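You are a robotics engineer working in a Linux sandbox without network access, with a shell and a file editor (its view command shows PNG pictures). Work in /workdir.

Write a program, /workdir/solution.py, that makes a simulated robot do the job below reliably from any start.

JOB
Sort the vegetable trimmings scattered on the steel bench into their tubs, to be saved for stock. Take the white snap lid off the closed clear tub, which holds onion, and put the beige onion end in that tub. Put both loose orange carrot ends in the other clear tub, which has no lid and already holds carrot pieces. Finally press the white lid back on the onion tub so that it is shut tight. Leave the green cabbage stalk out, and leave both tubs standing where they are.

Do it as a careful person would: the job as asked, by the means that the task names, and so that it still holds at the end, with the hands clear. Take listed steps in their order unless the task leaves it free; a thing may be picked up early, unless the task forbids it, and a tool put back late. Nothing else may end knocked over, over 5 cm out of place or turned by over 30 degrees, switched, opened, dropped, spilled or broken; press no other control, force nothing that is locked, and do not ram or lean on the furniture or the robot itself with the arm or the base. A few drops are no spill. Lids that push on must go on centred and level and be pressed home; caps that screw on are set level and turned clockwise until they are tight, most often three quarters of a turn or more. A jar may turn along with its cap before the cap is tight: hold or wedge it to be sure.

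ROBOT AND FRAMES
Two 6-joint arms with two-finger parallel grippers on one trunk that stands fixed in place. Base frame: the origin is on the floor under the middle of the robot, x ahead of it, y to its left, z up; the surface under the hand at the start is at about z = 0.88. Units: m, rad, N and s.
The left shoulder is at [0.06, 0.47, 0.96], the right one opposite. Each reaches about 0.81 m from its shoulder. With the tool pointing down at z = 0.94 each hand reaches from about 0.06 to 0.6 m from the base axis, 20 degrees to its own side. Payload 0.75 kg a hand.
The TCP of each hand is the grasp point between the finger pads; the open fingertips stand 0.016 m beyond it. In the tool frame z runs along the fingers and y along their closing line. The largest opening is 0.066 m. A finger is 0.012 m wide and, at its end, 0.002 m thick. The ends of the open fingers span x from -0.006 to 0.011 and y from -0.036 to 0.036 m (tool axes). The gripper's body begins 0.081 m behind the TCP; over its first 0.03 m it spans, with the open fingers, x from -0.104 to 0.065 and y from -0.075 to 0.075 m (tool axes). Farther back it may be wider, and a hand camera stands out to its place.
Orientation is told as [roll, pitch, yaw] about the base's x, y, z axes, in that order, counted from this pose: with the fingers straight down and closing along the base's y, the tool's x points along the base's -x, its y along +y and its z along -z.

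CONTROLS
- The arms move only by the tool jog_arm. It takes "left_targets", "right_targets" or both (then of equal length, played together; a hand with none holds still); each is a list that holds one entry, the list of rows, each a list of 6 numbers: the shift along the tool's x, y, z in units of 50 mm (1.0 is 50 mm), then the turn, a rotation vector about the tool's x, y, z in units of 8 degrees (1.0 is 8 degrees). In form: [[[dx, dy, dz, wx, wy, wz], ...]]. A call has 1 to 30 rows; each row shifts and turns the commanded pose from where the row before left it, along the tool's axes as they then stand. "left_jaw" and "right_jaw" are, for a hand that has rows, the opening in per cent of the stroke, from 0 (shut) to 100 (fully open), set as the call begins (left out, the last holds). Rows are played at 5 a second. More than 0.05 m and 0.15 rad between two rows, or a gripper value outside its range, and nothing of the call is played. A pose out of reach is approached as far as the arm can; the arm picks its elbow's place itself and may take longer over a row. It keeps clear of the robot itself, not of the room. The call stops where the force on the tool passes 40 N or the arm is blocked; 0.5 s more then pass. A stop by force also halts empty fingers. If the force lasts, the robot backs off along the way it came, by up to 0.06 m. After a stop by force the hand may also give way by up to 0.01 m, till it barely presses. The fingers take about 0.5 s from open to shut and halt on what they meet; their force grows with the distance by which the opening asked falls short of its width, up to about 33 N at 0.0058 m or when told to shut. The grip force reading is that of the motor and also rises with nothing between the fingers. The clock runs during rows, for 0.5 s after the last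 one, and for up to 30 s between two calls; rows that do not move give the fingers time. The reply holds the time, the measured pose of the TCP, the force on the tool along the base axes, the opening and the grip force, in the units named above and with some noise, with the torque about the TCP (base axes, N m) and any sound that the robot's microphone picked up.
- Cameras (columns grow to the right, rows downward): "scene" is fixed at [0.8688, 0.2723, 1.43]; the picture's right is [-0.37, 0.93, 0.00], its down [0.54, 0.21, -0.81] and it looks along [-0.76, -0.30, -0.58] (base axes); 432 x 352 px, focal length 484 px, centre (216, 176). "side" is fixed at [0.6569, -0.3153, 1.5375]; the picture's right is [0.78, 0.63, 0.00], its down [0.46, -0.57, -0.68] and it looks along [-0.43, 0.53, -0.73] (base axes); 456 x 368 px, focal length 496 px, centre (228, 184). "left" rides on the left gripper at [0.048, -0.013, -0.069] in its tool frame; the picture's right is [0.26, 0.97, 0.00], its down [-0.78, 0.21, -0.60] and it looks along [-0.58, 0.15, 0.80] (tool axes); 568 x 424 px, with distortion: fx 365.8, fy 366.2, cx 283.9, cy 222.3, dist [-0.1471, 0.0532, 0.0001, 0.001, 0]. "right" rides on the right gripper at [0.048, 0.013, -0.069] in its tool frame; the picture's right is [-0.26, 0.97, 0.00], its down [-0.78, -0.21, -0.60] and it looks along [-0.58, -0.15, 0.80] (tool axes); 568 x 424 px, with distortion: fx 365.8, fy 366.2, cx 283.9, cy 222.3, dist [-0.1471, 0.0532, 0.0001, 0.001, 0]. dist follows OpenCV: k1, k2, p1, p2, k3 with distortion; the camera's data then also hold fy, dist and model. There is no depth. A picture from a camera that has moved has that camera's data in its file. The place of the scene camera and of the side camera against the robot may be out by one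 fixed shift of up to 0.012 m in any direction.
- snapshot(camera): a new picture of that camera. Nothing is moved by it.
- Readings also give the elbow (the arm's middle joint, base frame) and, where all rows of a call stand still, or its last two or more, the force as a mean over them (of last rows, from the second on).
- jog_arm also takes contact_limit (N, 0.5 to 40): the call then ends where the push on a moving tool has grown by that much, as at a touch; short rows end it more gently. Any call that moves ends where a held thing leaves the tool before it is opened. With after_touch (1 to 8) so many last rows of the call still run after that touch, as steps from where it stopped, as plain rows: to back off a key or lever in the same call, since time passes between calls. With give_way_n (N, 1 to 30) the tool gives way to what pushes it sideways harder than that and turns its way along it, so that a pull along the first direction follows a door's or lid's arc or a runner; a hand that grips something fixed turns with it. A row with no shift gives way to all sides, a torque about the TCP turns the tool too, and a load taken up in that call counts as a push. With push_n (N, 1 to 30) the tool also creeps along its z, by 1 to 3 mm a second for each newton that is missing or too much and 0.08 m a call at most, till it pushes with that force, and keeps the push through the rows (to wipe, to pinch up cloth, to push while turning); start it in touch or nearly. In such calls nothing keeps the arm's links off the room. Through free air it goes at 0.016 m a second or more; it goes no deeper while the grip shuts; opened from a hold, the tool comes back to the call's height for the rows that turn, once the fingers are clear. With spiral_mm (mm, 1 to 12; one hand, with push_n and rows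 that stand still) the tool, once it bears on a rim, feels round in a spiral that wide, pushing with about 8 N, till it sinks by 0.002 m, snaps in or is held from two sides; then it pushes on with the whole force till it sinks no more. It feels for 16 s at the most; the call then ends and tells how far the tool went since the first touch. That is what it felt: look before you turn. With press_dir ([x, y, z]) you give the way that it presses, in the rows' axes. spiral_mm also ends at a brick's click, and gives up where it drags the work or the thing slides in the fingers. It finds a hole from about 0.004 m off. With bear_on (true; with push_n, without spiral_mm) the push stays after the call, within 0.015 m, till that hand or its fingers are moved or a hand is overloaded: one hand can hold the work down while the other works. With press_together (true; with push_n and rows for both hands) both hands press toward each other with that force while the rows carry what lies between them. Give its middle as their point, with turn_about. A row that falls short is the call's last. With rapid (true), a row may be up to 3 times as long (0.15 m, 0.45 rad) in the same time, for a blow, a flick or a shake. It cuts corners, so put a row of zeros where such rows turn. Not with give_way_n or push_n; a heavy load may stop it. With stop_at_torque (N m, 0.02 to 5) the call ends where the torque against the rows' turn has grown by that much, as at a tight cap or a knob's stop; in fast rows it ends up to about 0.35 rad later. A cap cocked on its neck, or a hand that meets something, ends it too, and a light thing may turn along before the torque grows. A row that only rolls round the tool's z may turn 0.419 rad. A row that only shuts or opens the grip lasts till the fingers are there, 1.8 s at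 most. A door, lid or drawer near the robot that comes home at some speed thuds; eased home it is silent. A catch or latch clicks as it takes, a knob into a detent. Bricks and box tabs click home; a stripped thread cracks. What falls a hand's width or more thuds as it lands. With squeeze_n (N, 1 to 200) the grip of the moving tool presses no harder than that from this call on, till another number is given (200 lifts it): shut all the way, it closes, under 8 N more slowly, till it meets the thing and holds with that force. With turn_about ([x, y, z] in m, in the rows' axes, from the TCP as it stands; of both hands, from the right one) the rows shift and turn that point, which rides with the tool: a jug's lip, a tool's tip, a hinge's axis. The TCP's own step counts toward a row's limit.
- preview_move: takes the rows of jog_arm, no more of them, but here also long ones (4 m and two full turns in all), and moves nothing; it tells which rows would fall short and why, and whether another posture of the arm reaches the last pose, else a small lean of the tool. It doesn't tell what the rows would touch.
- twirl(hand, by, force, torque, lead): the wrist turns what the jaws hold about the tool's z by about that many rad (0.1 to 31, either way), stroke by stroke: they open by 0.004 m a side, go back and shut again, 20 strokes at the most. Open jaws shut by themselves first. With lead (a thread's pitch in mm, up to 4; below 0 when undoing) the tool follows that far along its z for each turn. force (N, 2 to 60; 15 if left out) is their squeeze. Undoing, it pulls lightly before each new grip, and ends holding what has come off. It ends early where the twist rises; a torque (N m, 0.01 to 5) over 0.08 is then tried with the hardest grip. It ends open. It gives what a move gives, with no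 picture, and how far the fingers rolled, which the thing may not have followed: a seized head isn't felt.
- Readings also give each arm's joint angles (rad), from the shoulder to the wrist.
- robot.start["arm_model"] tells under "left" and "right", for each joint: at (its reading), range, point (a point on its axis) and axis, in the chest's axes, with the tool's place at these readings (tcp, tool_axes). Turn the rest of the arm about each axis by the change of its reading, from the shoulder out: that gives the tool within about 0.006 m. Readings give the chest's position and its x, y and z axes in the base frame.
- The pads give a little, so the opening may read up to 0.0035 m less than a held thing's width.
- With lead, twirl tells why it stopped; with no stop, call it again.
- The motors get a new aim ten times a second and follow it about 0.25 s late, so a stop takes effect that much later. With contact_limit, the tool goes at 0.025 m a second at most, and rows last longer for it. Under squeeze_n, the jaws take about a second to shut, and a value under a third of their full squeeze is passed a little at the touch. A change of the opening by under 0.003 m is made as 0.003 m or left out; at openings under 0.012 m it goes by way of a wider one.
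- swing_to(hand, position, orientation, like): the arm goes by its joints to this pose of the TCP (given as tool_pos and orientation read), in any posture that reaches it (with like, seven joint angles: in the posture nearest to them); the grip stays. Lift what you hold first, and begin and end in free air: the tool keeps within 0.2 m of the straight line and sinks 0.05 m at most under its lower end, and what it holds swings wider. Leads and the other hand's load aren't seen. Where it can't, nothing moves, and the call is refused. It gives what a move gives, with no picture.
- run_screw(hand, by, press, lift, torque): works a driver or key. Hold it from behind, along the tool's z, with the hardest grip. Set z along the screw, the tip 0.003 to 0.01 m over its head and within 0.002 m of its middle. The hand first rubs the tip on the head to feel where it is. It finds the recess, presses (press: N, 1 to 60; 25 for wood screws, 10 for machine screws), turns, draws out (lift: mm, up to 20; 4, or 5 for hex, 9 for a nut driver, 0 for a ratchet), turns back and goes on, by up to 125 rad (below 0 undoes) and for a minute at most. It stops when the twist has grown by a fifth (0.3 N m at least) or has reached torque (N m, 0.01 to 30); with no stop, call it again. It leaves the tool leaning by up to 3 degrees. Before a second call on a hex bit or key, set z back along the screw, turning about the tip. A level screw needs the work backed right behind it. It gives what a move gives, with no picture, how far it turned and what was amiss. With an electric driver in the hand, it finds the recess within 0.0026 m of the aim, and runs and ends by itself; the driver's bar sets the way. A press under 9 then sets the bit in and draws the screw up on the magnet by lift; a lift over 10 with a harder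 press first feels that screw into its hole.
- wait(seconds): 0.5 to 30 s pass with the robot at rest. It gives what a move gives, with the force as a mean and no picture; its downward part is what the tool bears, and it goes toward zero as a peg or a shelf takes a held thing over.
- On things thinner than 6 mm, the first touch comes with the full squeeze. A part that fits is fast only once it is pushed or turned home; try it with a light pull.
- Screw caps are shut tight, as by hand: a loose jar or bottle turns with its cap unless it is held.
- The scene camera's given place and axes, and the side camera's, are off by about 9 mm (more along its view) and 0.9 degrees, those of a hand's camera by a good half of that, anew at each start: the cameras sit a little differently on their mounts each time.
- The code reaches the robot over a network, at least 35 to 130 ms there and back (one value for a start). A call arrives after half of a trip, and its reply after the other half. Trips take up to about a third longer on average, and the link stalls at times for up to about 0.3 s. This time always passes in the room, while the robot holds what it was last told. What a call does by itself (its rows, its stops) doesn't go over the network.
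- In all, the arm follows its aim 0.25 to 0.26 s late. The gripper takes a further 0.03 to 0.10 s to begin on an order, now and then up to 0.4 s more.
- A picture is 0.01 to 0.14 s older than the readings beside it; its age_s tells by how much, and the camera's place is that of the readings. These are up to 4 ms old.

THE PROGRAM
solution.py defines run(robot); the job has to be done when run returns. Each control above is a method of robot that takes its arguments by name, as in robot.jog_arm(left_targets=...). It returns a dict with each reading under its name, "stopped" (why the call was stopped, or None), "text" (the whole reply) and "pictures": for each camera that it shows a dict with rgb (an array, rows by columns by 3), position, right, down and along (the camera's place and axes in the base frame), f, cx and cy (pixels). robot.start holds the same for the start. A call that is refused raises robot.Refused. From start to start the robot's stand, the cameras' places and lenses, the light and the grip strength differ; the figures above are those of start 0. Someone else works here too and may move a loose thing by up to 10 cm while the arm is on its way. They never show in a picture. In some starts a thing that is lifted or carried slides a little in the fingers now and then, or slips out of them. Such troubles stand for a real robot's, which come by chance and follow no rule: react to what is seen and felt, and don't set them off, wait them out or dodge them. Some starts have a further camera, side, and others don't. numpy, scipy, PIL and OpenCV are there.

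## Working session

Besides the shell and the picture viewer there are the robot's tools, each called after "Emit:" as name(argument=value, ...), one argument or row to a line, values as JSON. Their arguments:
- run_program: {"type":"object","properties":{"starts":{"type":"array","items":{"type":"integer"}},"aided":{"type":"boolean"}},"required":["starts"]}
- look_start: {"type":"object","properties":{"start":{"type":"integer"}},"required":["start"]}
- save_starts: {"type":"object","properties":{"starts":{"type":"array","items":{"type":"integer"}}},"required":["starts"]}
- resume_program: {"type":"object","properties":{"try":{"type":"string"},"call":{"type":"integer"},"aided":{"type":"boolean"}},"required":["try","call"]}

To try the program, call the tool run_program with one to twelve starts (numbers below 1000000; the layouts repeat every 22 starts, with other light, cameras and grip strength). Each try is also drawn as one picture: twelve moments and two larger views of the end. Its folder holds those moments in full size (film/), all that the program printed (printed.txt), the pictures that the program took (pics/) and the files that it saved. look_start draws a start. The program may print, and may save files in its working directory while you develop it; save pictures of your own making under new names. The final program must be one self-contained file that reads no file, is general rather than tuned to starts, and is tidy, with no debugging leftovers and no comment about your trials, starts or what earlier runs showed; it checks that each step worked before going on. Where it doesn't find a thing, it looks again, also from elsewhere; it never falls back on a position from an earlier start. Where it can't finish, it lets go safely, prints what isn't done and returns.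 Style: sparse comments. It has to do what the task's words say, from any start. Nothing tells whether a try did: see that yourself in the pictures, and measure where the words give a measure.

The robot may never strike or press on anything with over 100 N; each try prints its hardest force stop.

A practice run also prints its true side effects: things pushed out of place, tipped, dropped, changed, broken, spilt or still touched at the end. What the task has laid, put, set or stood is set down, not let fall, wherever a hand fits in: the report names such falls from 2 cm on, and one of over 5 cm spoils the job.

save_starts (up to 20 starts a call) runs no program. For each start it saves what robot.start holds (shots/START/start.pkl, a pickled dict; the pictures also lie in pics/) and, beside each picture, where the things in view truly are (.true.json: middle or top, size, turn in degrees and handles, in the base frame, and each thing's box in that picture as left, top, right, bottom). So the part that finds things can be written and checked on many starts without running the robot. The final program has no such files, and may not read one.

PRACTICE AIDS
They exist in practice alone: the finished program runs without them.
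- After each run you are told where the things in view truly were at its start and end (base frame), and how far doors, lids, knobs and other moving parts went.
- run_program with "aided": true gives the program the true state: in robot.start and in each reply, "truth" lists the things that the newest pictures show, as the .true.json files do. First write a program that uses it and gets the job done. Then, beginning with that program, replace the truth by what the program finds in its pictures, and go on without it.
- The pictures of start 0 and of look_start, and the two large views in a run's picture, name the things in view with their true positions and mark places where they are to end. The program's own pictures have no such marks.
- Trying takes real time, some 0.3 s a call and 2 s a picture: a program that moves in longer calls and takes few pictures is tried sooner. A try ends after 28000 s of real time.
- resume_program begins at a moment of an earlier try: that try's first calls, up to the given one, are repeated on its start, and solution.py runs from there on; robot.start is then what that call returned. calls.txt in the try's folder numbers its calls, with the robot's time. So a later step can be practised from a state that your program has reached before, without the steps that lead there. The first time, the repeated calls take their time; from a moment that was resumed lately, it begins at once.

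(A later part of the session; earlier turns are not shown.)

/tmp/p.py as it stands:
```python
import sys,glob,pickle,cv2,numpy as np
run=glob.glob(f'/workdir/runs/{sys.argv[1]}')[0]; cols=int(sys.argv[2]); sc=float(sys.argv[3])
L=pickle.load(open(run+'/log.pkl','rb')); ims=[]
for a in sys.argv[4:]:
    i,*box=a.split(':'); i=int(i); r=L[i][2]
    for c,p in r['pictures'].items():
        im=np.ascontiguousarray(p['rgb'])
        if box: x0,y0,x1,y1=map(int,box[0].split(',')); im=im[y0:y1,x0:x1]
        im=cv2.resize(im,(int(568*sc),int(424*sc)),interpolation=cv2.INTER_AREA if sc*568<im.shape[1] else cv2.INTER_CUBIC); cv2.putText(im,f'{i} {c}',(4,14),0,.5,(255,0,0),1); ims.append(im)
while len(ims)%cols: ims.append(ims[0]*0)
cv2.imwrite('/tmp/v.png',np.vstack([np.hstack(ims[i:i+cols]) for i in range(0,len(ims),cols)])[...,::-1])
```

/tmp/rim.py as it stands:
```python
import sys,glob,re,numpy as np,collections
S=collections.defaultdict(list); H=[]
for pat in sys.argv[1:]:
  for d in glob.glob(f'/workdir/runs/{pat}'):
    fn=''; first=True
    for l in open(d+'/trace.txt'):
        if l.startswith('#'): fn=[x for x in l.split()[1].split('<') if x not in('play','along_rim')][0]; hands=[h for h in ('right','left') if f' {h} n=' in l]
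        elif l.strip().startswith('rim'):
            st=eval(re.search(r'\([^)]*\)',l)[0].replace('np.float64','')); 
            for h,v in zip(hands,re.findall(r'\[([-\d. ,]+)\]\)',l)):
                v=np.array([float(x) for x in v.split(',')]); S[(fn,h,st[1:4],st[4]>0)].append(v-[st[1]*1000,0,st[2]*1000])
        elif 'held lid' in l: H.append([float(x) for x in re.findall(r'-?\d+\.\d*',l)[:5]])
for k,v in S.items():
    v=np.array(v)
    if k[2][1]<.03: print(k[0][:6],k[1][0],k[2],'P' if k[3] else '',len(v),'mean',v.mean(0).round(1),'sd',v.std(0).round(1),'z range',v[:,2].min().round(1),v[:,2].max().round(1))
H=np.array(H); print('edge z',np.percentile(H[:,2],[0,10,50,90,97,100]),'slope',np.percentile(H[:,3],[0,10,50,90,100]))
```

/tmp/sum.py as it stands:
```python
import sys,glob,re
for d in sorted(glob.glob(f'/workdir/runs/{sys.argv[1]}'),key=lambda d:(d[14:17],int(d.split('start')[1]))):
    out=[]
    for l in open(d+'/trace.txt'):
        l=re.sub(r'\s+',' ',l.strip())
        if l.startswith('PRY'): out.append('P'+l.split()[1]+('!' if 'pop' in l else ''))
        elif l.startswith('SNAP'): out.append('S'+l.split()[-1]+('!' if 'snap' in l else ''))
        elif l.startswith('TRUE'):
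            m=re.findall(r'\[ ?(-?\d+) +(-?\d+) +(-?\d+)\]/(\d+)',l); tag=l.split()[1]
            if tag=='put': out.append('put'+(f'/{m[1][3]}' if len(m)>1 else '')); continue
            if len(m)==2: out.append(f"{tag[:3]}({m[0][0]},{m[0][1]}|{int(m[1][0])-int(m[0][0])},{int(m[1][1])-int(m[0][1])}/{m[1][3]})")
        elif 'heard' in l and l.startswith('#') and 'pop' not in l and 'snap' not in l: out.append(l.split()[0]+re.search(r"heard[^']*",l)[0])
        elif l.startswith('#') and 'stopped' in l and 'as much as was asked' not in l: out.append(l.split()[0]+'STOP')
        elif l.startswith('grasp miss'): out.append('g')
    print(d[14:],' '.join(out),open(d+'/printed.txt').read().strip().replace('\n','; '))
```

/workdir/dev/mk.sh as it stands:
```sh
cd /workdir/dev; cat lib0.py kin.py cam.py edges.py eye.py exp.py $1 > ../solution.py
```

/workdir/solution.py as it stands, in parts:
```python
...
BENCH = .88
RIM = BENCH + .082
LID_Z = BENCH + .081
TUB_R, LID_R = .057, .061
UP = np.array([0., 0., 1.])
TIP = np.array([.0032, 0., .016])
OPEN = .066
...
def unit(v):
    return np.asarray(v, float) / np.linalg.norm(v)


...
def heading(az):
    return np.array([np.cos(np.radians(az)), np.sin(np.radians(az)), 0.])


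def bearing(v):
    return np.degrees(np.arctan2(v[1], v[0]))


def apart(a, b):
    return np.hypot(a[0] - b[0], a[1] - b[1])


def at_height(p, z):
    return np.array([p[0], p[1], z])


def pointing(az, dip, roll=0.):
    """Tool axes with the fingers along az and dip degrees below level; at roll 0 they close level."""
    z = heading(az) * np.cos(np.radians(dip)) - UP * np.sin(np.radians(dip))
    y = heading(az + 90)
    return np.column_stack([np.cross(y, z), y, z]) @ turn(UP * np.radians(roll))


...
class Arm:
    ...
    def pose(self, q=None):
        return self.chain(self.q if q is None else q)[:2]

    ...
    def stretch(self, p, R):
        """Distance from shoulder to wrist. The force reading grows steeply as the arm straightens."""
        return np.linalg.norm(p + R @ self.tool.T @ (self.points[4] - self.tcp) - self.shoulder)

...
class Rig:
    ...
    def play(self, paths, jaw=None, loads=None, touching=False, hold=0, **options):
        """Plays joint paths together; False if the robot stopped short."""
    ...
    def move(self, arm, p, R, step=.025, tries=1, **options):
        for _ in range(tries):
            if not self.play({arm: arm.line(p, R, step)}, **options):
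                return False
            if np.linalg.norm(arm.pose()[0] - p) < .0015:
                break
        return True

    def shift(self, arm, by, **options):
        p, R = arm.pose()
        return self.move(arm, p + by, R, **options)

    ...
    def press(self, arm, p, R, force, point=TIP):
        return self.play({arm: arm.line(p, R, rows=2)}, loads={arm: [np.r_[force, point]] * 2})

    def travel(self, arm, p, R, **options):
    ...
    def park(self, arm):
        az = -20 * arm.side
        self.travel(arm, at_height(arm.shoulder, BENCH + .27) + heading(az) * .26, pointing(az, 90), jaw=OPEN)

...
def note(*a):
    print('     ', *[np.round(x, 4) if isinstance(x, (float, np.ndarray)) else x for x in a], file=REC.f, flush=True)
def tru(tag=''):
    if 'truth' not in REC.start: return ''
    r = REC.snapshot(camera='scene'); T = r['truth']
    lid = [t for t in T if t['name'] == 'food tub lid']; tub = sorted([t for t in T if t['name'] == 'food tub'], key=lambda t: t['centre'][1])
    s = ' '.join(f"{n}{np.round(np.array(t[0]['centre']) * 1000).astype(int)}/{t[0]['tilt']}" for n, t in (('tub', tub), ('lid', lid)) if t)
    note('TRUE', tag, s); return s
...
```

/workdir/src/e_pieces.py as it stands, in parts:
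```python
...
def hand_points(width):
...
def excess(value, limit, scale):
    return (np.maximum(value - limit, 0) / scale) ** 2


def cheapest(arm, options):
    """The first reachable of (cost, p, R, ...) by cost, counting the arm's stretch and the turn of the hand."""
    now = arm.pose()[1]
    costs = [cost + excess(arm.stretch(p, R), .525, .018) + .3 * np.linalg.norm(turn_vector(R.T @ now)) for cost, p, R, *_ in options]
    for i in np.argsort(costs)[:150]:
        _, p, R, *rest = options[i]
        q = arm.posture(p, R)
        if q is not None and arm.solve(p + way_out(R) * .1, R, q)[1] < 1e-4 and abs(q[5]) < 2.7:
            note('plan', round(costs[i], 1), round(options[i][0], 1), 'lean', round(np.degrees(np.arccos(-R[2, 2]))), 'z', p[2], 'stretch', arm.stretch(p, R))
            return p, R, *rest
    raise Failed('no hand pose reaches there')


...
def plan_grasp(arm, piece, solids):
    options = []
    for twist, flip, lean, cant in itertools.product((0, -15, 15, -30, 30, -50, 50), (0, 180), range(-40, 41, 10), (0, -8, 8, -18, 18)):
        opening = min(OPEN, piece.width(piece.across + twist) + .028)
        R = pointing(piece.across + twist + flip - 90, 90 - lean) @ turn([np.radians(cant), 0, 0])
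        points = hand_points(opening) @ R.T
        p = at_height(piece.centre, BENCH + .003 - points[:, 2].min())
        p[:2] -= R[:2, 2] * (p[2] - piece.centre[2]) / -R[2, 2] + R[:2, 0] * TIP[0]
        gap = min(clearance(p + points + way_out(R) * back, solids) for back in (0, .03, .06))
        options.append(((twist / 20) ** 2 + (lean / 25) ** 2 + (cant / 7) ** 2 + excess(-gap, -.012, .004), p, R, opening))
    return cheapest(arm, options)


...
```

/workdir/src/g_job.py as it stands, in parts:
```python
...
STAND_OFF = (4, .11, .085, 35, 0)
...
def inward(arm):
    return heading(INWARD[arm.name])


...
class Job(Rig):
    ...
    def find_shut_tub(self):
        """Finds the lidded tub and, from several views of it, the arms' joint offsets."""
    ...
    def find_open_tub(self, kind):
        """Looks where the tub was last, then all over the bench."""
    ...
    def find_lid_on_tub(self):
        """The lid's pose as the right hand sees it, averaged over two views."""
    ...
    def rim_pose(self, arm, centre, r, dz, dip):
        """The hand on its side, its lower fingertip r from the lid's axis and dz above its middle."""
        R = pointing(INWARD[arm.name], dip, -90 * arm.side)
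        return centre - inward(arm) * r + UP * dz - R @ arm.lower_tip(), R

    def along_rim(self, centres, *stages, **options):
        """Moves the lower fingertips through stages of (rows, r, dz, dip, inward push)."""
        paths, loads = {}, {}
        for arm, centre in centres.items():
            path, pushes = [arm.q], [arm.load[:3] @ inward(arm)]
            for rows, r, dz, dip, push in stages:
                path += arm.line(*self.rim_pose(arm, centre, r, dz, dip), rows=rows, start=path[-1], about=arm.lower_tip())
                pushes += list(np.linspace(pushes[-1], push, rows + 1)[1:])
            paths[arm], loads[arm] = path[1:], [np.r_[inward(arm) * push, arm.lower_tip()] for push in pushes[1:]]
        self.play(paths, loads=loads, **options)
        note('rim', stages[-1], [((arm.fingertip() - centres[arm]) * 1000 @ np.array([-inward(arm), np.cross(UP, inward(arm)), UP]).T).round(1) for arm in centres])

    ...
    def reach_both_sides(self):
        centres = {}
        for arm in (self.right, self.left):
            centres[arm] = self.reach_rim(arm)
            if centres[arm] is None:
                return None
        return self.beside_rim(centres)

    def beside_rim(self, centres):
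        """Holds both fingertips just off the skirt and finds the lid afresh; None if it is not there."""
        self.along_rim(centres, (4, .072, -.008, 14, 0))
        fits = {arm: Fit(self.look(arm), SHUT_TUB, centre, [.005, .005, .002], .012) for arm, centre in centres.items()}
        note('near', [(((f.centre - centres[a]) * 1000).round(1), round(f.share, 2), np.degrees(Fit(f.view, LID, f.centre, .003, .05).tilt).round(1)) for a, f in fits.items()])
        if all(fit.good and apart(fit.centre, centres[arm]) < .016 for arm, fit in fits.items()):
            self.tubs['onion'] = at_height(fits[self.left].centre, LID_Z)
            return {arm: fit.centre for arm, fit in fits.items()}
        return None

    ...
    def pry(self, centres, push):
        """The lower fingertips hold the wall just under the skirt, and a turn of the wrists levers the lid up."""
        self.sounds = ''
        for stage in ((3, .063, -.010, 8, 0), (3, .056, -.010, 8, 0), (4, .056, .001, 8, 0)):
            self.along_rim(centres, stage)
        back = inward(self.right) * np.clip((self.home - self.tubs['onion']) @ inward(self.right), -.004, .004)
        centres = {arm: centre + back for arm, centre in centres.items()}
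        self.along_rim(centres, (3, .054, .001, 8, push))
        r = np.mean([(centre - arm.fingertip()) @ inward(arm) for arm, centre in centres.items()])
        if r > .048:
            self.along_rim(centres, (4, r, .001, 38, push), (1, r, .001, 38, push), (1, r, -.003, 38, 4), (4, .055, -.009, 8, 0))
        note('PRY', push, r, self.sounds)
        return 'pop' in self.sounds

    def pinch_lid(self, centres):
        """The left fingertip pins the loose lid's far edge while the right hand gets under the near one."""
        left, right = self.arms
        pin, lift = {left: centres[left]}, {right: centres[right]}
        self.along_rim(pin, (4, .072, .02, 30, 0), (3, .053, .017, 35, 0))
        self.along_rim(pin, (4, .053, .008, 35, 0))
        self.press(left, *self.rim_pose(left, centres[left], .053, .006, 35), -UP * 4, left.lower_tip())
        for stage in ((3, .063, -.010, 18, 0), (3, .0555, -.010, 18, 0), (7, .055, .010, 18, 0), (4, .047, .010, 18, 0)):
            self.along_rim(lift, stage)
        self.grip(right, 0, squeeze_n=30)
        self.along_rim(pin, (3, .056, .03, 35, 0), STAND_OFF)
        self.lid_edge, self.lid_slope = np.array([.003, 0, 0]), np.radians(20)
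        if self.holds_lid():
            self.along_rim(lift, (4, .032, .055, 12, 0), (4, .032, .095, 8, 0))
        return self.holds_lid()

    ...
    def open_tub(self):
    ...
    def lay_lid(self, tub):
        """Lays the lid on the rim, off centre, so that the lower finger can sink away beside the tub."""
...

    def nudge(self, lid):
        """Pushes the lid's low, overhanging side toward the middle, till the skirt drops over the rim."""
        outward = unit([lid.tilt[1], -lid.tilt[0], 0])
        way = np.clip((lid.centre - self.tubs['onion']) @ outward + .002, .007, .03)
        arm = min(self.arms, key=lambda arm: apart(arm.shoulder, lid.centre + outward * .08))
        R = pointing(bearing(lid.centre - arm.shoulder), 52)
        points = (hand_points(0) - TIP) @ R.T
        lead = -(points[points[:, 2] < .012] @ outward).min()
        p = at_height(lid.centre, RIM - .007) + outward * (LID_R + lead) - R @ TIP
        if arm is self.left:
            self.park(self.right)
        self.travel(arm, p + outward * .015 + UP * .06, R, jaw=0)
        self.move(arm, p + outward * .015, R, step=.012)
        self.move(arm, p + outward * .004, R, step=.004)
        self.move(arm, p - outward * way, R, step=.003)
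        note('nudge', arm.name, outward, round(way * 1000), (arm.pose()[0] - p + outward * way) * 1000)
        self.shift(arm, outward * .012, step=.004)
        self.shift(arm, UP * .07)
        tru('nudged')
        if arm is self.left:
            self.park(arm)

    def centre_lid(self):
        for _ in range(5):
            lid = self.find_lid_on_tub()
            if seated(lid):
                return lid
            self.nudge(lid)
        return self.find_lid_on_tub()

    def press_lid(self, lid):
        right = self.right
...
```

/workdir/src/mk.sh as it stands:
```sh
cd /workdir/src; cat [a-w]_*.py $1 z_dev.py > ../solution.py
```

```bash
cd /workdir; for r in 032_start12 032_start15 033_start100 033_start103 033_start106 033_start109 033_start101 033_start102; do echo == $r; python3 /tmp/tr.py $r 0 999 full | grep -A1 -B3 'grip<pick' | grep -E 'plan|grip<|move<pick.*n=(9|8|10)|miss' | sed -E 's/ F=\[[^]]*\]//; s/ t=[0-9.]+//; s/stopped in (row [0-9]).*/LOST \1/; s/left n=[0-9]+ //' | tr -d '\n' | tr -s ' ' | sed 's/ grasp/\ngrasp/g' | cut -c1-190; echo; done; grep -h 'stopped' runs/03[234]*/trace.txt | grep -v 'as much as was asked' | cut -c1-60
```

```text
== 032_start12

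grasp miss [-0.6659 0.1086 0.0341]#79 grip<pick p=[0.3463,0.0533,0.8997] w=0.0331#80 move<pick p=[0.3491,0.0695,1.0252] w=0.0331
grasp miss [0.4706 0.0066 0.4023]#102 grip<pick p=[0.4493,0.1017,0.9031] w=0.0262#103 move<pick p=[0.4442,0.1014,0.9509] w=0.0 LOST row 4
grasp miss [1.0655 -0.1284 -0.0515]#111 grip<pick p=[0.4501,0.1025,0.9031] w=0.0262#112 move<pick p=[0.4355,0.1034,1.035] w=0.0205
grasp miss [0.4385 0.7651 0.0711]#130 grip<pick p=[0.3496,0.1469,0.8987] w=0.03#131 move<pick p=[0.3491,0.1477,1.0269] w=0.03

== 032_start15

grasp miss [-0.1031 0.1209 -0.2878]#71 grip<pick p=[0.348,0.0499,0.8952] w=0.0329#72 move<pick p=[0.3501,0.0496,1.0257] w=0.0329
grasp miss [1.0747 1.3652 0.816 ]#89 grip<pick p=[0.4504,0.0998,0.8991] w=0.0273#90 move<pick p=[0.4383,0.0983,1.0314] w=0.0273
grasp miss [-0.7539 -0.532 -1.3491]#108 grip<pick p=[0.3531,0.1447,0.8949] w=0.0298#109 move<pick p=[0.3527,0.1418,1.0275] w=0.0298

== 033_start100

grasp miss [-0.3556 0.0801 -0.5906]#84 grip<pick p=[0.3459,0.0549,0.8996] w=0.0327#85 move<pick p=[0.3493,0.0695,1.0251] w=0.0327
grasp miss [-0.2928 0.8718 -1.3421]#101 grip<pick p=[0.4477,0.1038,0.9008] w=0.0274#102 move<pick p=[0.4373,0.1032,1.0098] w=0.0 LOST row 8
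grasp miss [-0.1448 -0.5573 0.4197]#110 grip<pick p=[0.4513,0.1588,0.898] w=0.0357#111 move<pick p=[0.448,0.1543,0.9341] w=0.0027 LOST row 3
grasp miss [-0.765 -0.6314 2.3646]#119 grip<pick p=[0.4492,0.1586,0.9001] w=0.03#120 move<pick p=[0.4411,0.1458,1.0338] w=0.03
grasp miss [-0.4798 0.4601 -0.554 ]#138 grip<pick p=[0.3496,0.1478,0.897] w=0.03#139 move<pick p=[0.3476,0.1459,1.0367] w=0.0296

== 033_start103

grasp miss [-0.0576 0.9217 -0.9169]#70 grip<pick p=[0.3477,0.0533,0.8956] w=0.0331#71 move<pick p=[0.353,0.068,1.0253] w=0.0331
grasp miss [0.316 0.6787 0.0778]#92 grip<pick p=[0.4503,0.0998,0.9015] w=0.0269#93 move<pick p=[0.4441,0.0976,0.9566] w=0.0 LOST row 5
grasp miss [-0.1692 -1.1356 -0.3934]#101 grip<pick p=[0.4456,0.0983,0.9009] w=0.0275#102 move<pick p=[0.4351,0.0989,1.0279] w=0.0275
grasp miss [-0.0067 0.4888 -0.7939]#120 grip<pick p=[0.3522,0.1458,0.8958] w=0.0298#121 move<pick p=[0.3527,0.1464,1.0283] w=0.0298

== 033_start106

grasp miss [0.5379 -2.2755 -0.4712]#78 grip<pick p=[0.3506,0.0509,0.895] w=0.0326#79 move<pick p=[0.352,0.0516,1.0238] w=0.0326
grasp miss [-0.4634 0.0458 0.1527]#96 grip<pick p=[0.4519,0.1008,0.901] w=0.0275#97 move<pick p=[0.4395,0.1016,1.0272] w=0.0275
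grasp miss [-0.6465 0.0253 -0.8843]#115 grip<pick p=[0.3539,0.1494,0.895] w=0.0298#116 move<pick p=[0.3541,0.1501,1.0205] w=0.0298

== 033_start109

grasp miss [2.1227 3.1104 1.0274]#92 grip<pick p=[0.3499,0.0602,0.8965] w=0.0327#93 move<pick p=[0.3485,0.0579,1.0295] w=0.0327
grasp miss [1.0746 -0.1653 0.3341]#110 grip<pick p=[0.4506,0.1046,0.899] w=0.0271#111 move<pick p=[0.4379,0.1062,1.0277] w=0.0271
grasp miss [0.7575 -1.3396 -0.9822]#129 grip<pick p=[0.3533,0.1481,0.8961] w=0.0298#130 move<pick p=[0.3486,0.1532,1.0265] w=0.0298

== 033_start101

grasp miss [0.718 -0.4098 -0.4826]#72 grip<pick p=[0.2979,0.054,0.8991] w=0.0328#73 move<pick p=[0.2961,0.0729,1.0299] w=0.0325
grasp miss [-0.9943 0.4456 0.289 ]#89 grip<pick p=[0.4001,0.1021,0.8965] w=0.028#90 move<pick p=[0.4036,0.1012,1.0259] w=0.028
grasp miss [-0.6627 0.2222 0.6267]#112 grip<pick p=[0.2996,0.149,0.8965] w=0.0297#113 move<pick p=[0.2986,0.1504,1.0276] w=0.0297

== 033_start102

grasp miss [-0.2148 0.2777 2.1425]#88 grip<pick p=[0.2969,0.1037,0.8999] w=0.0327#89 move<pick p=[0.2998,0.1222,1.0283] w=0.0327
grasp miss [-1.2841 -0.0061 1.551 ]#107 grip<pick p=[0.4008,0.1516,0.898] w=0.0283#108 move<pick p=[0.4046,0.1513,1.0288] w=0.0282
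grasp miss [0.3168 -0.2189 -0.5235]#130 grip<pick p=[0.2997,0.1959,0.8964] w=0.0298#131 move<pick p=[0.3021,0.1988,1.0234] w=0.0298

#103 move<pick<sort<do left n=9 p=[0.4442, 0.1014, 0.9509] F
#102 move<pick<sort<do left n=9 p=[0.4373, 0.1032, 1.0098] F
#111 move<pick<sort<do left n=9 p=[0.448, 0.1543, 0.9341] F=
#93 move<pick<sort<do left n=9 p=[0.4441, 0.0976, 0.9566] F=
```

```bash
cd /workdir; python3 /tmp/tr.py 033_start100 96 122 full | grep -E 'pic|plan|pieces' | cut -c1-120; python3 /tmp/p.py 033_start100 3 .75 97:130,40,430,264 106:130,40,430,264 115:130,40,430,264 122 141 87
```

```text
#96 travel<pick left n=7 p=[0.4395,0.1014,1.0055] F=[-15.8,16.3,-6.4] w=0.0657 t=178.4
#97 left pic 
    pieces [('carrot',T,([0.446,0.107]),170,0.56)]
    plan 1.3 1.3 lean 8 z 0.9029 stretch 0.5258
#98 travel<pick left n=2 p=[0.4414,0.1027,0.9735] F=[0.4,-0.9,4.6] w=0.054 t=180.3
#99 move<pick left n=3 p=[0.4454,0.1023,0.9269] F=[1.2,-3.3,5.9] w=0.054 t=181.5
#100 move<pick left n=3 p=[0.4476,0.1027,0.9026] F=[2.1,-3.2,5.5] w=0.054 t=182.7
#101 grip<pick left n=6 p=[0.4477,0.1038,0.9008] F=[-4.0,3.2,2.8] w=0.0274 t=185.9
#102 move<pick left n=9 p=[0.4373,0.1032,1.0098] F=[10.3,-10.1,7.3] w=0.0 t=189.1 stopped in row 8 (left hand): the held
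#104 left pic 
    pieces [('carrot',T,([0.444,0.16 ]),130,0.53)]
    plan 3.1 2.4 lean 10 z 0.9001 stretch 0.5232
#105 travel<pick left n=29 p=[0.4461,0.1508,1.0025] F=[2.0,-2.0,5.7] w=0.0657 t=198.6
#106 left pic 
    pieces [('carrot',F,([0.345,0.157]),25,0.53),('carrot',T,([0.446,0.159]),132,0.55)]
    plan 2.4 2.4 lean 10 z 0.9001 stretch 0.5262
#107 travel<pick left n=2 p=[0.4477,0.1496,0.9689] F=[2.6,-2.6,6.5] w=0.0619 t=200.4
#108 move<pick left n=3 p=[0.4489,0.1549,0.9248] F=[1.6,-3.5,6.1] w=0.0619 t=201.6
#109 move<pick left n=4 p=[0.4503,0.157,0.9005] F=[1.4,-2.4,6.2] w=0.0619 t=203.0
#110 grip<pick left n=6 p=[0.4513,0.1588,0.898] F=[-3.4,2.3,3.8] w=0.0357 t=206.2
#111 move<pick left n=9 p=[0.448,0.1543,0.9341] F=[-4.4,2.8,-1.4] w=0.0027 t=208.1 stopped in row 3 (left hand): the hel
#113 left pic 
    pieces [('carrot',T,([0.442,0.161]),139,0.53)]
    plan 2.0 1.3 lean 20 z 0.9008 stretch 0.527
#114 travel<pick left n=16 p=[0.4386,0.1369,0.998] F=[-4.3,5.8,1.2] w=0.0657 t=216.7
#115 left pic 
    pieces [('carrot',F,([0.344,0.161]),46,0.53),('carrot',T,([0.445,0.16 ]),144,0.55)]
    plan 1.0 0.9 lean 10 z 0.9001 stretch 0.5237
#116 travel<pick left n=2 p=[0.4464,0.1499,0.9635] F=[17.9,-17.3,1.6] w=0.0578 t=218.7
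#117 move<pick left n=3 p=[0.4501,0.1563,0.9285] F=[3.7,-5.8,5.2] w=0.0578 t=219.8
#118 move<pick left n=4 p=[0.4489,0.1579,0.9025] F=[3.1,-2.9,5.5] w=0.0578 t=221.3
#119 grip<pick left n=6 p=[0.4492,0.1586,0.9001] F=[-5.2,3.7,2.9] w=0.03 t=224.5
#120 move<pick left n=9 p=[0.4411,0.1458,1.0338] F=[-17.9,18.7,-10.3] w=0.03 t=226.9
    plan 1.8 1.7 lean 5 z 0.9249 stretch 0.4667
#122 left pic 
```

View /tmp/v.png

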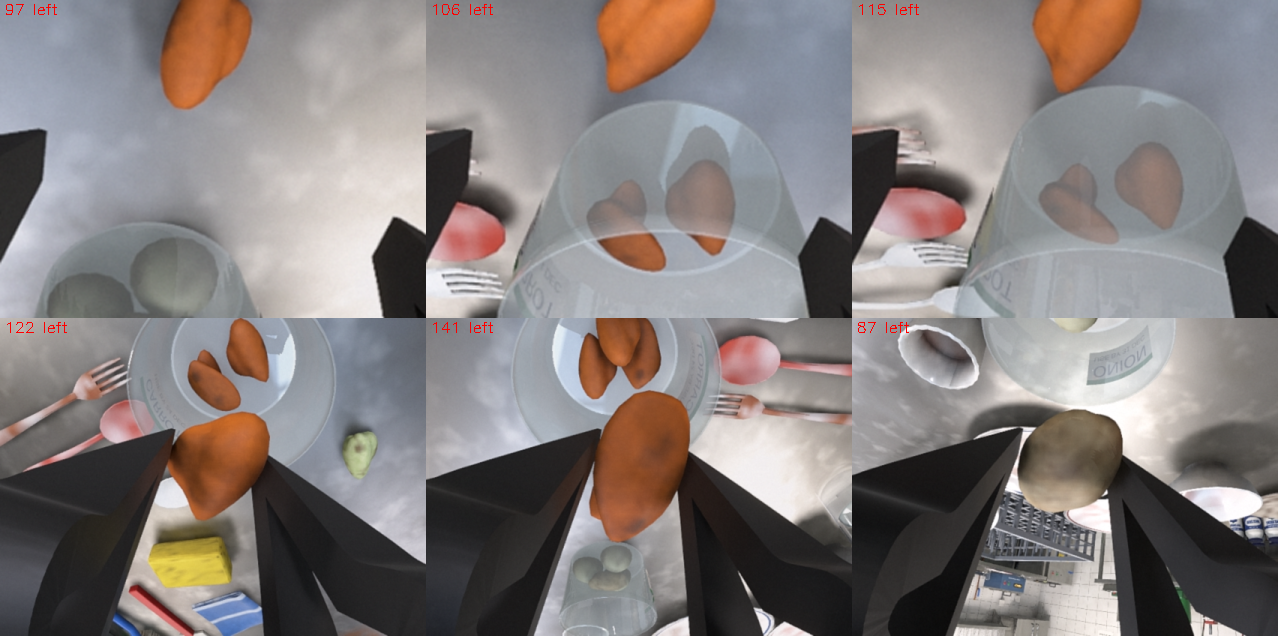

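```bash
cd /workdir/src; python3 - <<'E'
s=open('e_pieces.py').read()
s=s.replace("""        points = hand_points(opening) @ R.T
        p = at_height(piece.centre, BENCH + .003 - points[:, 2].min())
""","""        points = hand_points(opening) @ R.T
        p = at_height(piece.centre, BENCH - (hand_points(opening - .028) @ R[2]).min())
""").replace("(cant / 7) ** 2","(cant / 5) ** 2").replace("excess(arm.stretch(p, R), .525, .018)","excess(arm.stretch(p, R), .53, .018)")
open('e_pieces.py','w').write(s)
s=open('g_job.py').read()
s=s.replace('''    def along_rim(self, centres, *stages, **options):
        """Moves the lower fingertips through stages of (rows, r, dz, dip, inward push)."""''','''    def along_rim(self, centres, *stages, free=False):
        """Moves the lower fingertips through stages of (rows, r, dz, dip, inward push).
        Moves that are `free` of any touch teach the joints' dead bands."""''')
s=s.replace("self.play(paths, loads=loads, **options)","self.play(paths, loads=None if free else loads)")
s=s.replace("""        self.along_rim(centres, (4, .072, -.008, 14, 0))
""","""        self.along_rim(centres, (4, .072, -.008, 14, 0), free=True)
""")
s=s.replace("""        for stage in ((3, .063, -.010, 8, 0), (3, .056, -.010, 8, 0), (4, .056, .001, 8, 0)):
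            self.along_rim(centres, stage)
""","""        for r in (.070, .063):
            self.along_rim(centres, (3, r, -.010, 8, 0), free=True)
        for stage in ((3, .056, -.010, 8, 0), (4, .056, .001, 8, 0)):
            self.along_rim(centres, stage)
""")
s=s.replace("""        self.along_rim(pin, (4, .072, .02, 30, 0), (3, .053, .017, 35, 0))
""","""        self.along_rim(pin, (4, .072, .02, 30, 0), (3, .053, .017, 35, 0), free=True)
""")
s=s.replace("""        for stage in ((3, .063, -.010, 18, 0), (3, .0555, -.010, 18, 0), (7, .055, .010, 18, 0), (4, .047, .010, 18, 0)):
""","""        for r, dz in ((.080, -.010), (.073, -.010), (.073, .004), (.072, -.010), (.064, -.010)):
            self.along_rim(lift, (3, r, dz, 18, 0), free=True)
        for stage in ((3, .0555, -.010, 18, 0), (7, .055, .009, 18, 0), (4, .047, .009, 18, 0)):
""")
a=s.index("    def nudge(self, lid):"); b=s.index("    def centre_lid(self):")
s=s[:a]+'''    def nudge(self, lid):
        """Pushes the lid's low, overhanging side toward the middle, till the skirt drops over the rim.
        Where it can, the other hand stands behind the tub."""
        outward = unit([lid.tilt[1], -lid.tilt[0], 0])
        way = np.clip((lid.centre - self.tubs['onion']) @ outward, .004, .03)
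        arm, other = sorted(self.arms, key=lambda arm: apart(arm.shoulder, lid.centre + outward * .08))
        braced = {other: at_height(lid.centre - outward * way, LID_Z)} if outward @ inward(other) > .75 else {}
        R = pointing(bearing(lid.centre - arm.shoulder), 52)
        points = (hand_points(0) - TIP) @ R.T
        lead = -(points[points[:, 2] < .012] @ outward).min()
        p = at_height(lid.centre, RIM - .007) + outward * (LID_R + lead) - R @ TIP
        if arm is self.left:
            self.park(other)
        self.travel(arm, p + outward * .015 + UP * .06, R, jaw=0)
        if braced:
            self.travel(other, *self.rim_pose(other, braced[other], *STAND_OFF[1:4]), jaw=OPEN)
            for rows, r in ((6, .08), (3, .068), (3, .056)):
                self.along_rim(braced, (rows, r, -.018, 25, 0), free=True)
        self.move(arm, p + outward * .015, R, step=.012)
        self.move(arm, p + outward * .004, R, step=.004)
        self.move(arm, p - outward * (way + (.005 if braced else .003)), R, step=.003, touching=True)
        note('nudge', arm.name, bool(braced), outward, round(way * 1000), (arm.pose()[0] - p + outward * way) * 1000)
        self.shift(arm, outward * .012, step=.004, touching=True)
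        self.shift(arm, UP * .07)
        if braced:
            self.along_rim(braced, (4, .085, -.016, 25, 0), STAND_OFF)
        tru('nudged')
        if braced or arm is self.left:
            self.park(self.left)

'''+s[b:]
open('g_job.py','w').write(s)
E
cat > x8.py <<'E'
def top_pinch(J):
    right = J.right; J.park(J.right); lid = J.find_lid_on_tub(); az = bearing(lid.centre - right.shoulder)
    R = pointing(az, 75); edge = at_height(lid.centre, LID_Z + .006) + heading(az - 90) * .057
    for r in (.0, .045, .058):
        p = at_height(lid.centre, LID_Z + .006) + heading(az - 90) * r - R @ TIP
        J.travel(right, p + UP * .04, R, jaw=0); J.move(right, p + UP * .012, R); J.move(right, p + UP * .002, R, step=.003, touching=True)
        J.press(right, p, R, -UP * 3); J.press(right, at_height(p, right.pose()[0][2] - .002), R, -UP * 3); print('touch', r, (right.pose()[0] - p) * 1000); J.shift(right, UP * .04)
def run(robot):
    J = Job(robot)
    J.park(J.right); J.find_shut_tub(); J.open_tub()
    for i in range(5):
        J.lay_lid(J.tubs['onion']); lid = J.centre_lid(); tru('centred')
        if i == 4: break
        J.park(J.right); c = J.reach_both_sides()
        if not J.pinch_lid(c): print('no pinch'); return
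        J.shift(J.right, -inward(J.right) * .2, step=.015); J.find_open_tub('onion')
    J.press_lid(lid); tru('end')
    if J.home[0] < .42: top_pinch(J)
E
sh mk.sh x8.py; python3 -c "import ast;ast.parse(open('/workdir/solution.py').read())"
```

```text
(no output)
```

Emit:
run_program(
  starts=[106,17,13],
  aided=true,
)

```text
start 106: the program ran to its end; ended at 658 s after 372 calls; force stops 0; side effects: none; picture: runs/035_start106/film.png
truly, at the start (base frame, m): food tub middle [0.45, -0.02, 0.921], turned 90.0 degrees; onion end middle [0.349, 0.059, 0.89], turned 90.0 degrees; carrot end middle [0.352, 0.153, 0.889], turned 91.0 degrees; food tub middle [0.45, 0.24, 0.921], turned 90.0 degrees; carrot end middle [0.455, 0.11, 0.888], turned 91.0 degrees; food tub lid middle [0.45, -0.02, 0.961], turned 90.0 degrees; ramekin middle [0.41, -0.16, 0.9], turned 90.0 degrees; peeled onion half middle [0.424, -0.02, 0.895], turned 90.0 degrees; peeled onion half middle [0.463, -0.043, 0.895], turned 90.0 degrees; peeled onion half middle [0.463, 0.002, 0.895], turned 90.0 degrees; old carrot piece middle [0.437, 0.238, 0.892], turned 101.0 degrees; old carrot piece middle [0.469, 0.246, 0.893], turned 101.0 degrees; cabbage stalk middle [0.371, 0.36, 0.89], turned 90.0 degrees
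truly, at the end (base frame, m): food tub middle [0.448, -0.038, 0.921], turned 88.0 degrees; onion end middle [0.349, 0.059, 0.89], turned 90.0 degrees; carrot end middle [0.352, 0.153, 0.889], turned 91.0 degrees; food tub middle [0.45, 0.24, 0.921], turned 90.0 degrees; carrot end middle [0.455, 0.11, 0.888], turned 91.0 degrees; food tub lid middle [0.438, -0.001, 0.964], turned 79.0 degrees; peeled onion half middle [0.46, -0.058, 0.895], turned 88.0 degrees; peeled onion half middle [0.422, -0.031, 0.895], turned 89.0 degrees; peeled onion half middle [0.459, -0.013, 0.895], turned 84.0 degrees; ramekin middle [0.41, -0.16, 0.9], turned 90.0 degrees; old carrot piece middle [0.437, 0.238, 0.892], turned 101.0 degrees; old carrot piece middle [0.469, 0.246, 0.893], turned 101.0 degrees; dinner plate middle [0.65, -0.26, 0.892], turned 90.0 degrees; fork middle [0.627, 0.205, 0.885], turned 178.0 degrees; table spoon middle [0.623, 0.25, 0.885], turned -179.0 degrees; water glass middle [0.725, 0.122, 0.938], turned 90.0 degrees
no pinch

start 17: the program ran to its end; ended at 619 s after 372 calls; force stops 0; side effects: none; picture: runs/035_start17/film.png
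truly, at the start (base frame, m): food tub middle [0.4, 0.03, 0.921], turned 90.0 degrees; onion end middle [0.299, 0.109, 0.89], turned 90.0 degrees; carrot end middle [0.302, 0.203, 0.889], turned 91.0 degrees; food tub middle [0.4, 0.29, 0.921], turned 90.0 degrees; carrot end middle [0.405, 0.16, 0.888], turned 91.0 degrees; food tub lid middle [0.4, 0.03, 0.961], turned 90.0 degrees; old carrot piece middle [0.387, 0.288, 0.892], turned 101.0 degrees; old carrot piece middle [0.419, 0.296, 0.893], turned 101.0 degrees; peeled onion half middle [0.374, 0.03, 0.895], turned 90.0 degrees; peeled onion half middle [0.413, 0.052, 0.895], turned 90.0 degrees; cabbage stalk middle [0.321, 0.41, 0.89], turned 90.0 degrees; peeled onion half middle [0.413, 0.007, 0.895], turned 90.0 degrees; table spoon middle [0.573, 0.3, 0.885], turned -179.0 degrees; fork middle [0.577, 0.255, 0.885], turned 178.0 degrees; ramekin middle [0.36, -0.11, 0.9], turned 90.0 degrees; table spoon middle [0.571, 0.39, 0.885], turned -177.0 degrees
truly, at the end (base frame, m): food tub middle [0.404, 0.009, 0.921], turned 89.0 degrees; onion end middle [0.299, 0.109, 0.89], turned 90.0 degrees; carrot end middle [0.302, 0.203, 0.889], turned 91.0 degrees; food tub middle [0.4, 0.29, 0.921], turned 90.0 degrees; carrot end middle [0.405, 0.16, 0.888], turned 91.0 degrees; food tub lid middle [0.398, 0.037, 0.965], turned 89.0 degrees; peeled onion half middle [0.416, -0.009, 0.895], turned 87.0 degrees; peeled onion half middle [0.38, 0.012, 0.895], turned 90.0 degrees; peeled onion half middle [0.414, 0.034, 0.895], turned 82.0 degrees; ramekin middle [0.36, -0.11, 0.9], turned 90.0 degrees; old carrot piece middle [0.387, 0.288, 0.892], turned 101.0 degrees; old carrot piece middle [0.419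, 0.296, 0.893], turned 101.0 degrees; dinner plate middle [0.6, -0.21, 0.892], turned 90.0 degrees; fork middle [0.577, 0.255, 0.885], turned 178.0 degrees; table spoon middle [0.573, 0.3, 0.885], turned -179.0 degrees; water glass middle [0.675, 0.172, 0.938], turned 90.0 degrees
no pinch

start 13: the program ran to its end; ended at 242 s after 138 calls; force stops 0; side effects: none; picture: runs/035_start13/film.png
truly, at the start (base frame, m): food tub middle [0.4, -0.02, 0.921], turned 90.0 degrees; onion end middle [0.299, 0.059, 0.89], turned 90.0 degrees; carrot end middle [0.302, 0.153, 0.889], turned 91.0 degrees; food tub middle [0.4, 0.24, 0.921], turned 90.0 degrees; carrot end middle [0.405, 0.11, 0.888], turned 91.0 degrees; food tub lid middle [0.4, -0.02, 0.961], turned 90.0 degrees; ramekin middle [0.36, -0.16, 0.9], turned 90.0 degrees; peeled onion half middle [0.374, -0.02, 0.895], turned 90.0 degrees; peeled onion half middle [0.413, 0.002, 0.895], turned 90.0 degrees; old carrot piece middle [0.387, 0.238, 0.892], turned 101.0 degrees; old carrot piece middle [0.419, 0.246, 0.893], turned 101.0 degrees; cabbage stalk middle [0.321, 0.36, 0.89], turned 90.0 degrees; fork middle [0.577, 0.205, 0.885], turned 178.0 degrees; table spoon middle [0.573, 0.25, 0.885], turned -179.0 degrees; fork middle [0.587, 0.295, 0.885], turned -177.0 degrees; table spoon middle [0.571, 0.34, 0.885], turned -177.0 degrees
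truly, at the end (base frame, m): food tub middle [0.397, -0.031, 0.921], turned 89.0 degrees; onion end middle [0.299, 0.059, 0.89], turned 90.0 degrees; carrot end middle [0.302, 0.153, 0.889], turned 91.0 degrees; food tub middle [0.4, 0.24, 0.921], turned 90.0 degrees; carrot end middle [0.405, 0.11, 0.888], turned 91.0 degrees; food tub lid middle [0.39, 0.009, 0.963], turned 87.0 degrees; peeled onion half middle [0.409, -0.053, 0.895], turned 88.0 degrees; peeled onion half middle [0.373, -0.031, 0.895], turned 96.0 degrees; peeled onion half middle [0.409, -0.011, 0.895], turned 84.0 degrees; ramekin middle [0.36, -0.16, 0.9], turned 90.0 degrees; old carrot piece middle [0.387, 0.238, 0.892], turned 101.0 degrees; old carrot piece middle [0.419, 0.246, 0.893], turned 101.0 degrees; dinner plate middle [0.6, -0.26, 0.892], turned 90.0 degrees; fork middle [0.577, 0.205, 0.885], turned 178.0 degrees; table spoon middle [0.573, 0.25, 0.885], turned -179.0 degrees; water glass middle [0.675, 0.122, 0.938], turned 90.0 degrees
no pinch
```

```bash
cd /workdir; python3 /tmp/sum.py '035*' | sed -E 's/ (tou|ope|dow)\([^)]*\)//g'; for r in 035_start13 035_start17 035_start106; do echo == $r; python3 /tmp/tr.py $r 0 999 full | tail -30 | grep -E 'rim \(|grip<|press<|near' | sed -E 's/ t=.*//' | cut -c1-110; done; python3 /tmp/rim.py '035*' | grep -E 'pinch|edge'
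```

```text
035_start13 P10 P12! pop(396,-22|0,0/0) out(396,-24|3,-23/7) nud(396,-24|0,1/0) cen(396,-24|0,1/0) no pinch
035_start17 P10 P12! pop(402,30|0,0/0) out(401,29|2,-19/7) nud(402,28|0,1/0) cen(402,28|0,1/0) out(403,26|2,-23/7) nud(403,25|0,0/0) cen(403,25|0,0/0) out(403,22|4,-21/7) nud(405,20|0,1/2) nud(402,18|0,0/0) cen(402,18|0,0/0) out(402,15|3,-22/7) nud(403,16|0,0/0) cen(403,16|0,0/0) no pinch
035_start106 P10 P12! pop(448,-22|0,0/0) out(447,-25|2,-21/7) nud(447,-24|0,3/3) nud(445,-26|0,0/0) cen(445,-26|0,0/0) out(445,-29|2,-22/7) nud(446,-29|0,1/0) cen(446,-29|0,1/0) out(445,-32|3,-17/6) nud(445,-31|0,0/0) cen(445,-31|0,0/0) out(446,-33|2,-19/7) nud(446,-32|0,0/0) cen(446,-32|0,0/0) no pinch
== 035_start13
    rim (4,0.072,-0.008,14,0) [([70.9,-0.2,-7.2]),([71. ,-0.6,-6.8])]
    near [(([0.4,-0.2,-0.1]),(1.0),([0.4,0.4])),(([1. ,0.6,-0.1]),(0.95),([0.3,1.2]))]
    rim (3,0.053,0.017,35,0) [([52.8,-0.5,16. ])]
    rim (4,0.053,0.008,35,0) [([53.1,-1.4,7.9])]
#128 press<pinch_lid left n=2 p=[0.3891,0.0266,1.0032] F=[-1.9,2.9,9.7] w=0.065
    rim (3,0.08,-0.01,18,0) [([79.6,-0.7,-12.5])]
    rim (3,0.073,-0.01,18,0) [([74.3,-0.9,-8.7])]
    rim (3,0.073,0.004,18,0) [([72.5,1.8,2.6])]
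    rim (3,0.072,-0.01,18,0) [([71.2,1.3,-11.3])]
    rim (3,0.064,-0.01,18,0) [([63.4,-0.2,-10.3])]
    rim (3,0.0555,-0.01,18,0) [([60.3,-2.4,-11.4])]
    rim (7,0.055,0.009,18,0) [([56.3,-0.3,6.9])]
    rim (4,0.047,0.009,18,0) [([48.3,-0.5,9.1])]
#137 grip<pinch_lid right n=5 p=[0.408,-0.0755,1.0073] F=[-13.0,-6.9,1.4] w=0.0
    rim (4,0.11,0.085,35,0) [([109.4,-2.1,87.9])]
== 035_start17
    rim (4,0.072,-0.008,14,0) [([72.5,-3.1,-4.5]),([70.9,-0.7,-8. ])]
    near [(([0.1,-0.5,0.3]),(0.92),([0.2,0.1])),(([0. ,-0.3,-1.3]),(0.89),([0.8,1.4]))]
    rim (3,0.053,0.017,35,0) [([50.4,0.8,17.5])]
    rim (4,0.053,0.008,35,0) [([56.6,-0.4,5.5])]
#362 press<pinch_lid left n=2 p=[0.3948,0.0659,0.9926] F=[-0.6,-1.2,4.9] w=0.0661
    rim (3,0.08,-0.01,18,0) [([80.6,1.7,-15. ])]
    rim (3,0.073,-0.01,18,0) [([73.3,-1.9,-7.2])]
    rim (3,0.073,0.004,18,0) [([73.1,2.6,3.2])]
    rim (3,0.072,-0.01,18,0) [([71.1,-0.5,-13. ])]
    rim (3,0.064,-0.01,18,0) [([64.8,-1. ,-10.6])]
    rim (3,0.0555,-0.01,18,0) [([59.1,-1.5,-10.5])]
    rim (7,0.055,0.009,18,0) [([54.5,1.7,4.8])]
    rim (4,0.047,0.009,18,0) [([46.1,1.7,8.8])]
#371 grip<pinch_lid right n=5 p=[0.4172,-0.0376,1.0064] F=[-9.6,-4.8,2.2] w=0.0
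    rim (4,0.11,0.085,35,0) [([110.9,-1.8,76. ])]
== 035_start106
    rim (4,0.072,-0.008,14,0) [([70.4,-1.5,-4.6]),([71.7,-1. ,-9. ])]
    near [(([-0. ,0.8,-0.3]),(0.91),([0.1,0.3])),(([0.5,0.2,0.9]),(0.99),([-0.1,0.1]))]
    rim (3,0.053,0.017,35,0) [([54.2,0.9,16.8])]
    rim (4,0.053,0.008,35,0) [([53.5,-1.2,8.5])]
#362 press<pinch_lid left n=2 p=[0.4326,0.0119,0.994] F=[0.1,-0.7,9.1] w=0.0656
    rim (3,0.08,-0.01,18,0) [([79.5,-2.6,-10.1])]
    rim (3,0.073,-0.01,18,0) [([73. ,1.2,-9. ])]
    rim (3,0.073,0.004,18,0) [([73.2,3. ,4.4])]
    rim (3,0.072,-0.01,18,0) [([71.6,0.6,-10.5])]
    rim (3,0.064,-0.01,18,0) [([64.5,-1.4,-10.2])]
    rim (3,0.0555,-0.01,18,0) [([58.6,-2.3,-11.1])]
    rim (7,0.055,0.009,18,0) [([53.9,0.9,9. ])]
    rim (4,0.047,0.009,18,0) [([47. ,-0.1,10.9])]
#371 grip<pinch_lid right n=5 p=[0.459,-0.0837,1.0129] F=[-14.1,-8.2,1.0] w=0.0
    rim (4,0.11,0.085,35,0) [([107.3,1.4,73.4])]
pinch_ l (0.053, 0.017, 35)  12 mean [ 0.5 -0.5  0.1] sd [1.3 1.6 2.2] z range -3.1 5.0
pinch_ l (0.053, 0.008, 35)  12 mean [ 0.2 -0.2 -0.1] sd [1.3 0.9 1.6] z range -2.5 3.7
pinch_ r (0.08, -0.01, 18)  12 mean [ 0.1 -0.8 -0.3] sd [1.3 2.  2.7] z range -5.0 5.5
pinch_ r (0.073, -0.01, 18)  12 mean [-0.  -0.1  1.2] sd [0.7 1.  1.4] z range -2.3 2.8
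pinch_ r (0.073, 0.004, 18)  12 mean [-0.4  1.5 -0.4] sd [0.4 1.2 1.6] z range -3.2 2.1
pinch_ r (0.072, -0.01, 18)  12 mean [-0.2  0.2 -0.8] sd [0.6 0.7 1.5] z range -3.1 1.6
pinch_ r (0.064, -0.01, 18)  12 mean [ 0.4 -1.1  0.5] sd [0.6 1.  1.4] z range -1.7 3.2
pinch_ r (0.0555, -0.01, 18)  12 mean [ 1.  -0.7 -0. ] sd [1.8 0.9 1.2] z range -1.8 2.6
pinch_ r (0.055, 0.009, 18)  12 mean [ 0.1  0.8 -1.9] sd [0.8 0.9 1.7] z range -4.3 0.7
pinch_ r (0.047, 0.009, 18)  12 mean [0.3 0.2 0.2] sd [0.9 0.8 1.3] z range -2.5 2.8
edge z [-4.6   -3.23  -0.95   0.77   2.394  2.7  ] slope [-17.2  -16.42 -13.65 -11.8   -9.3 ]
```

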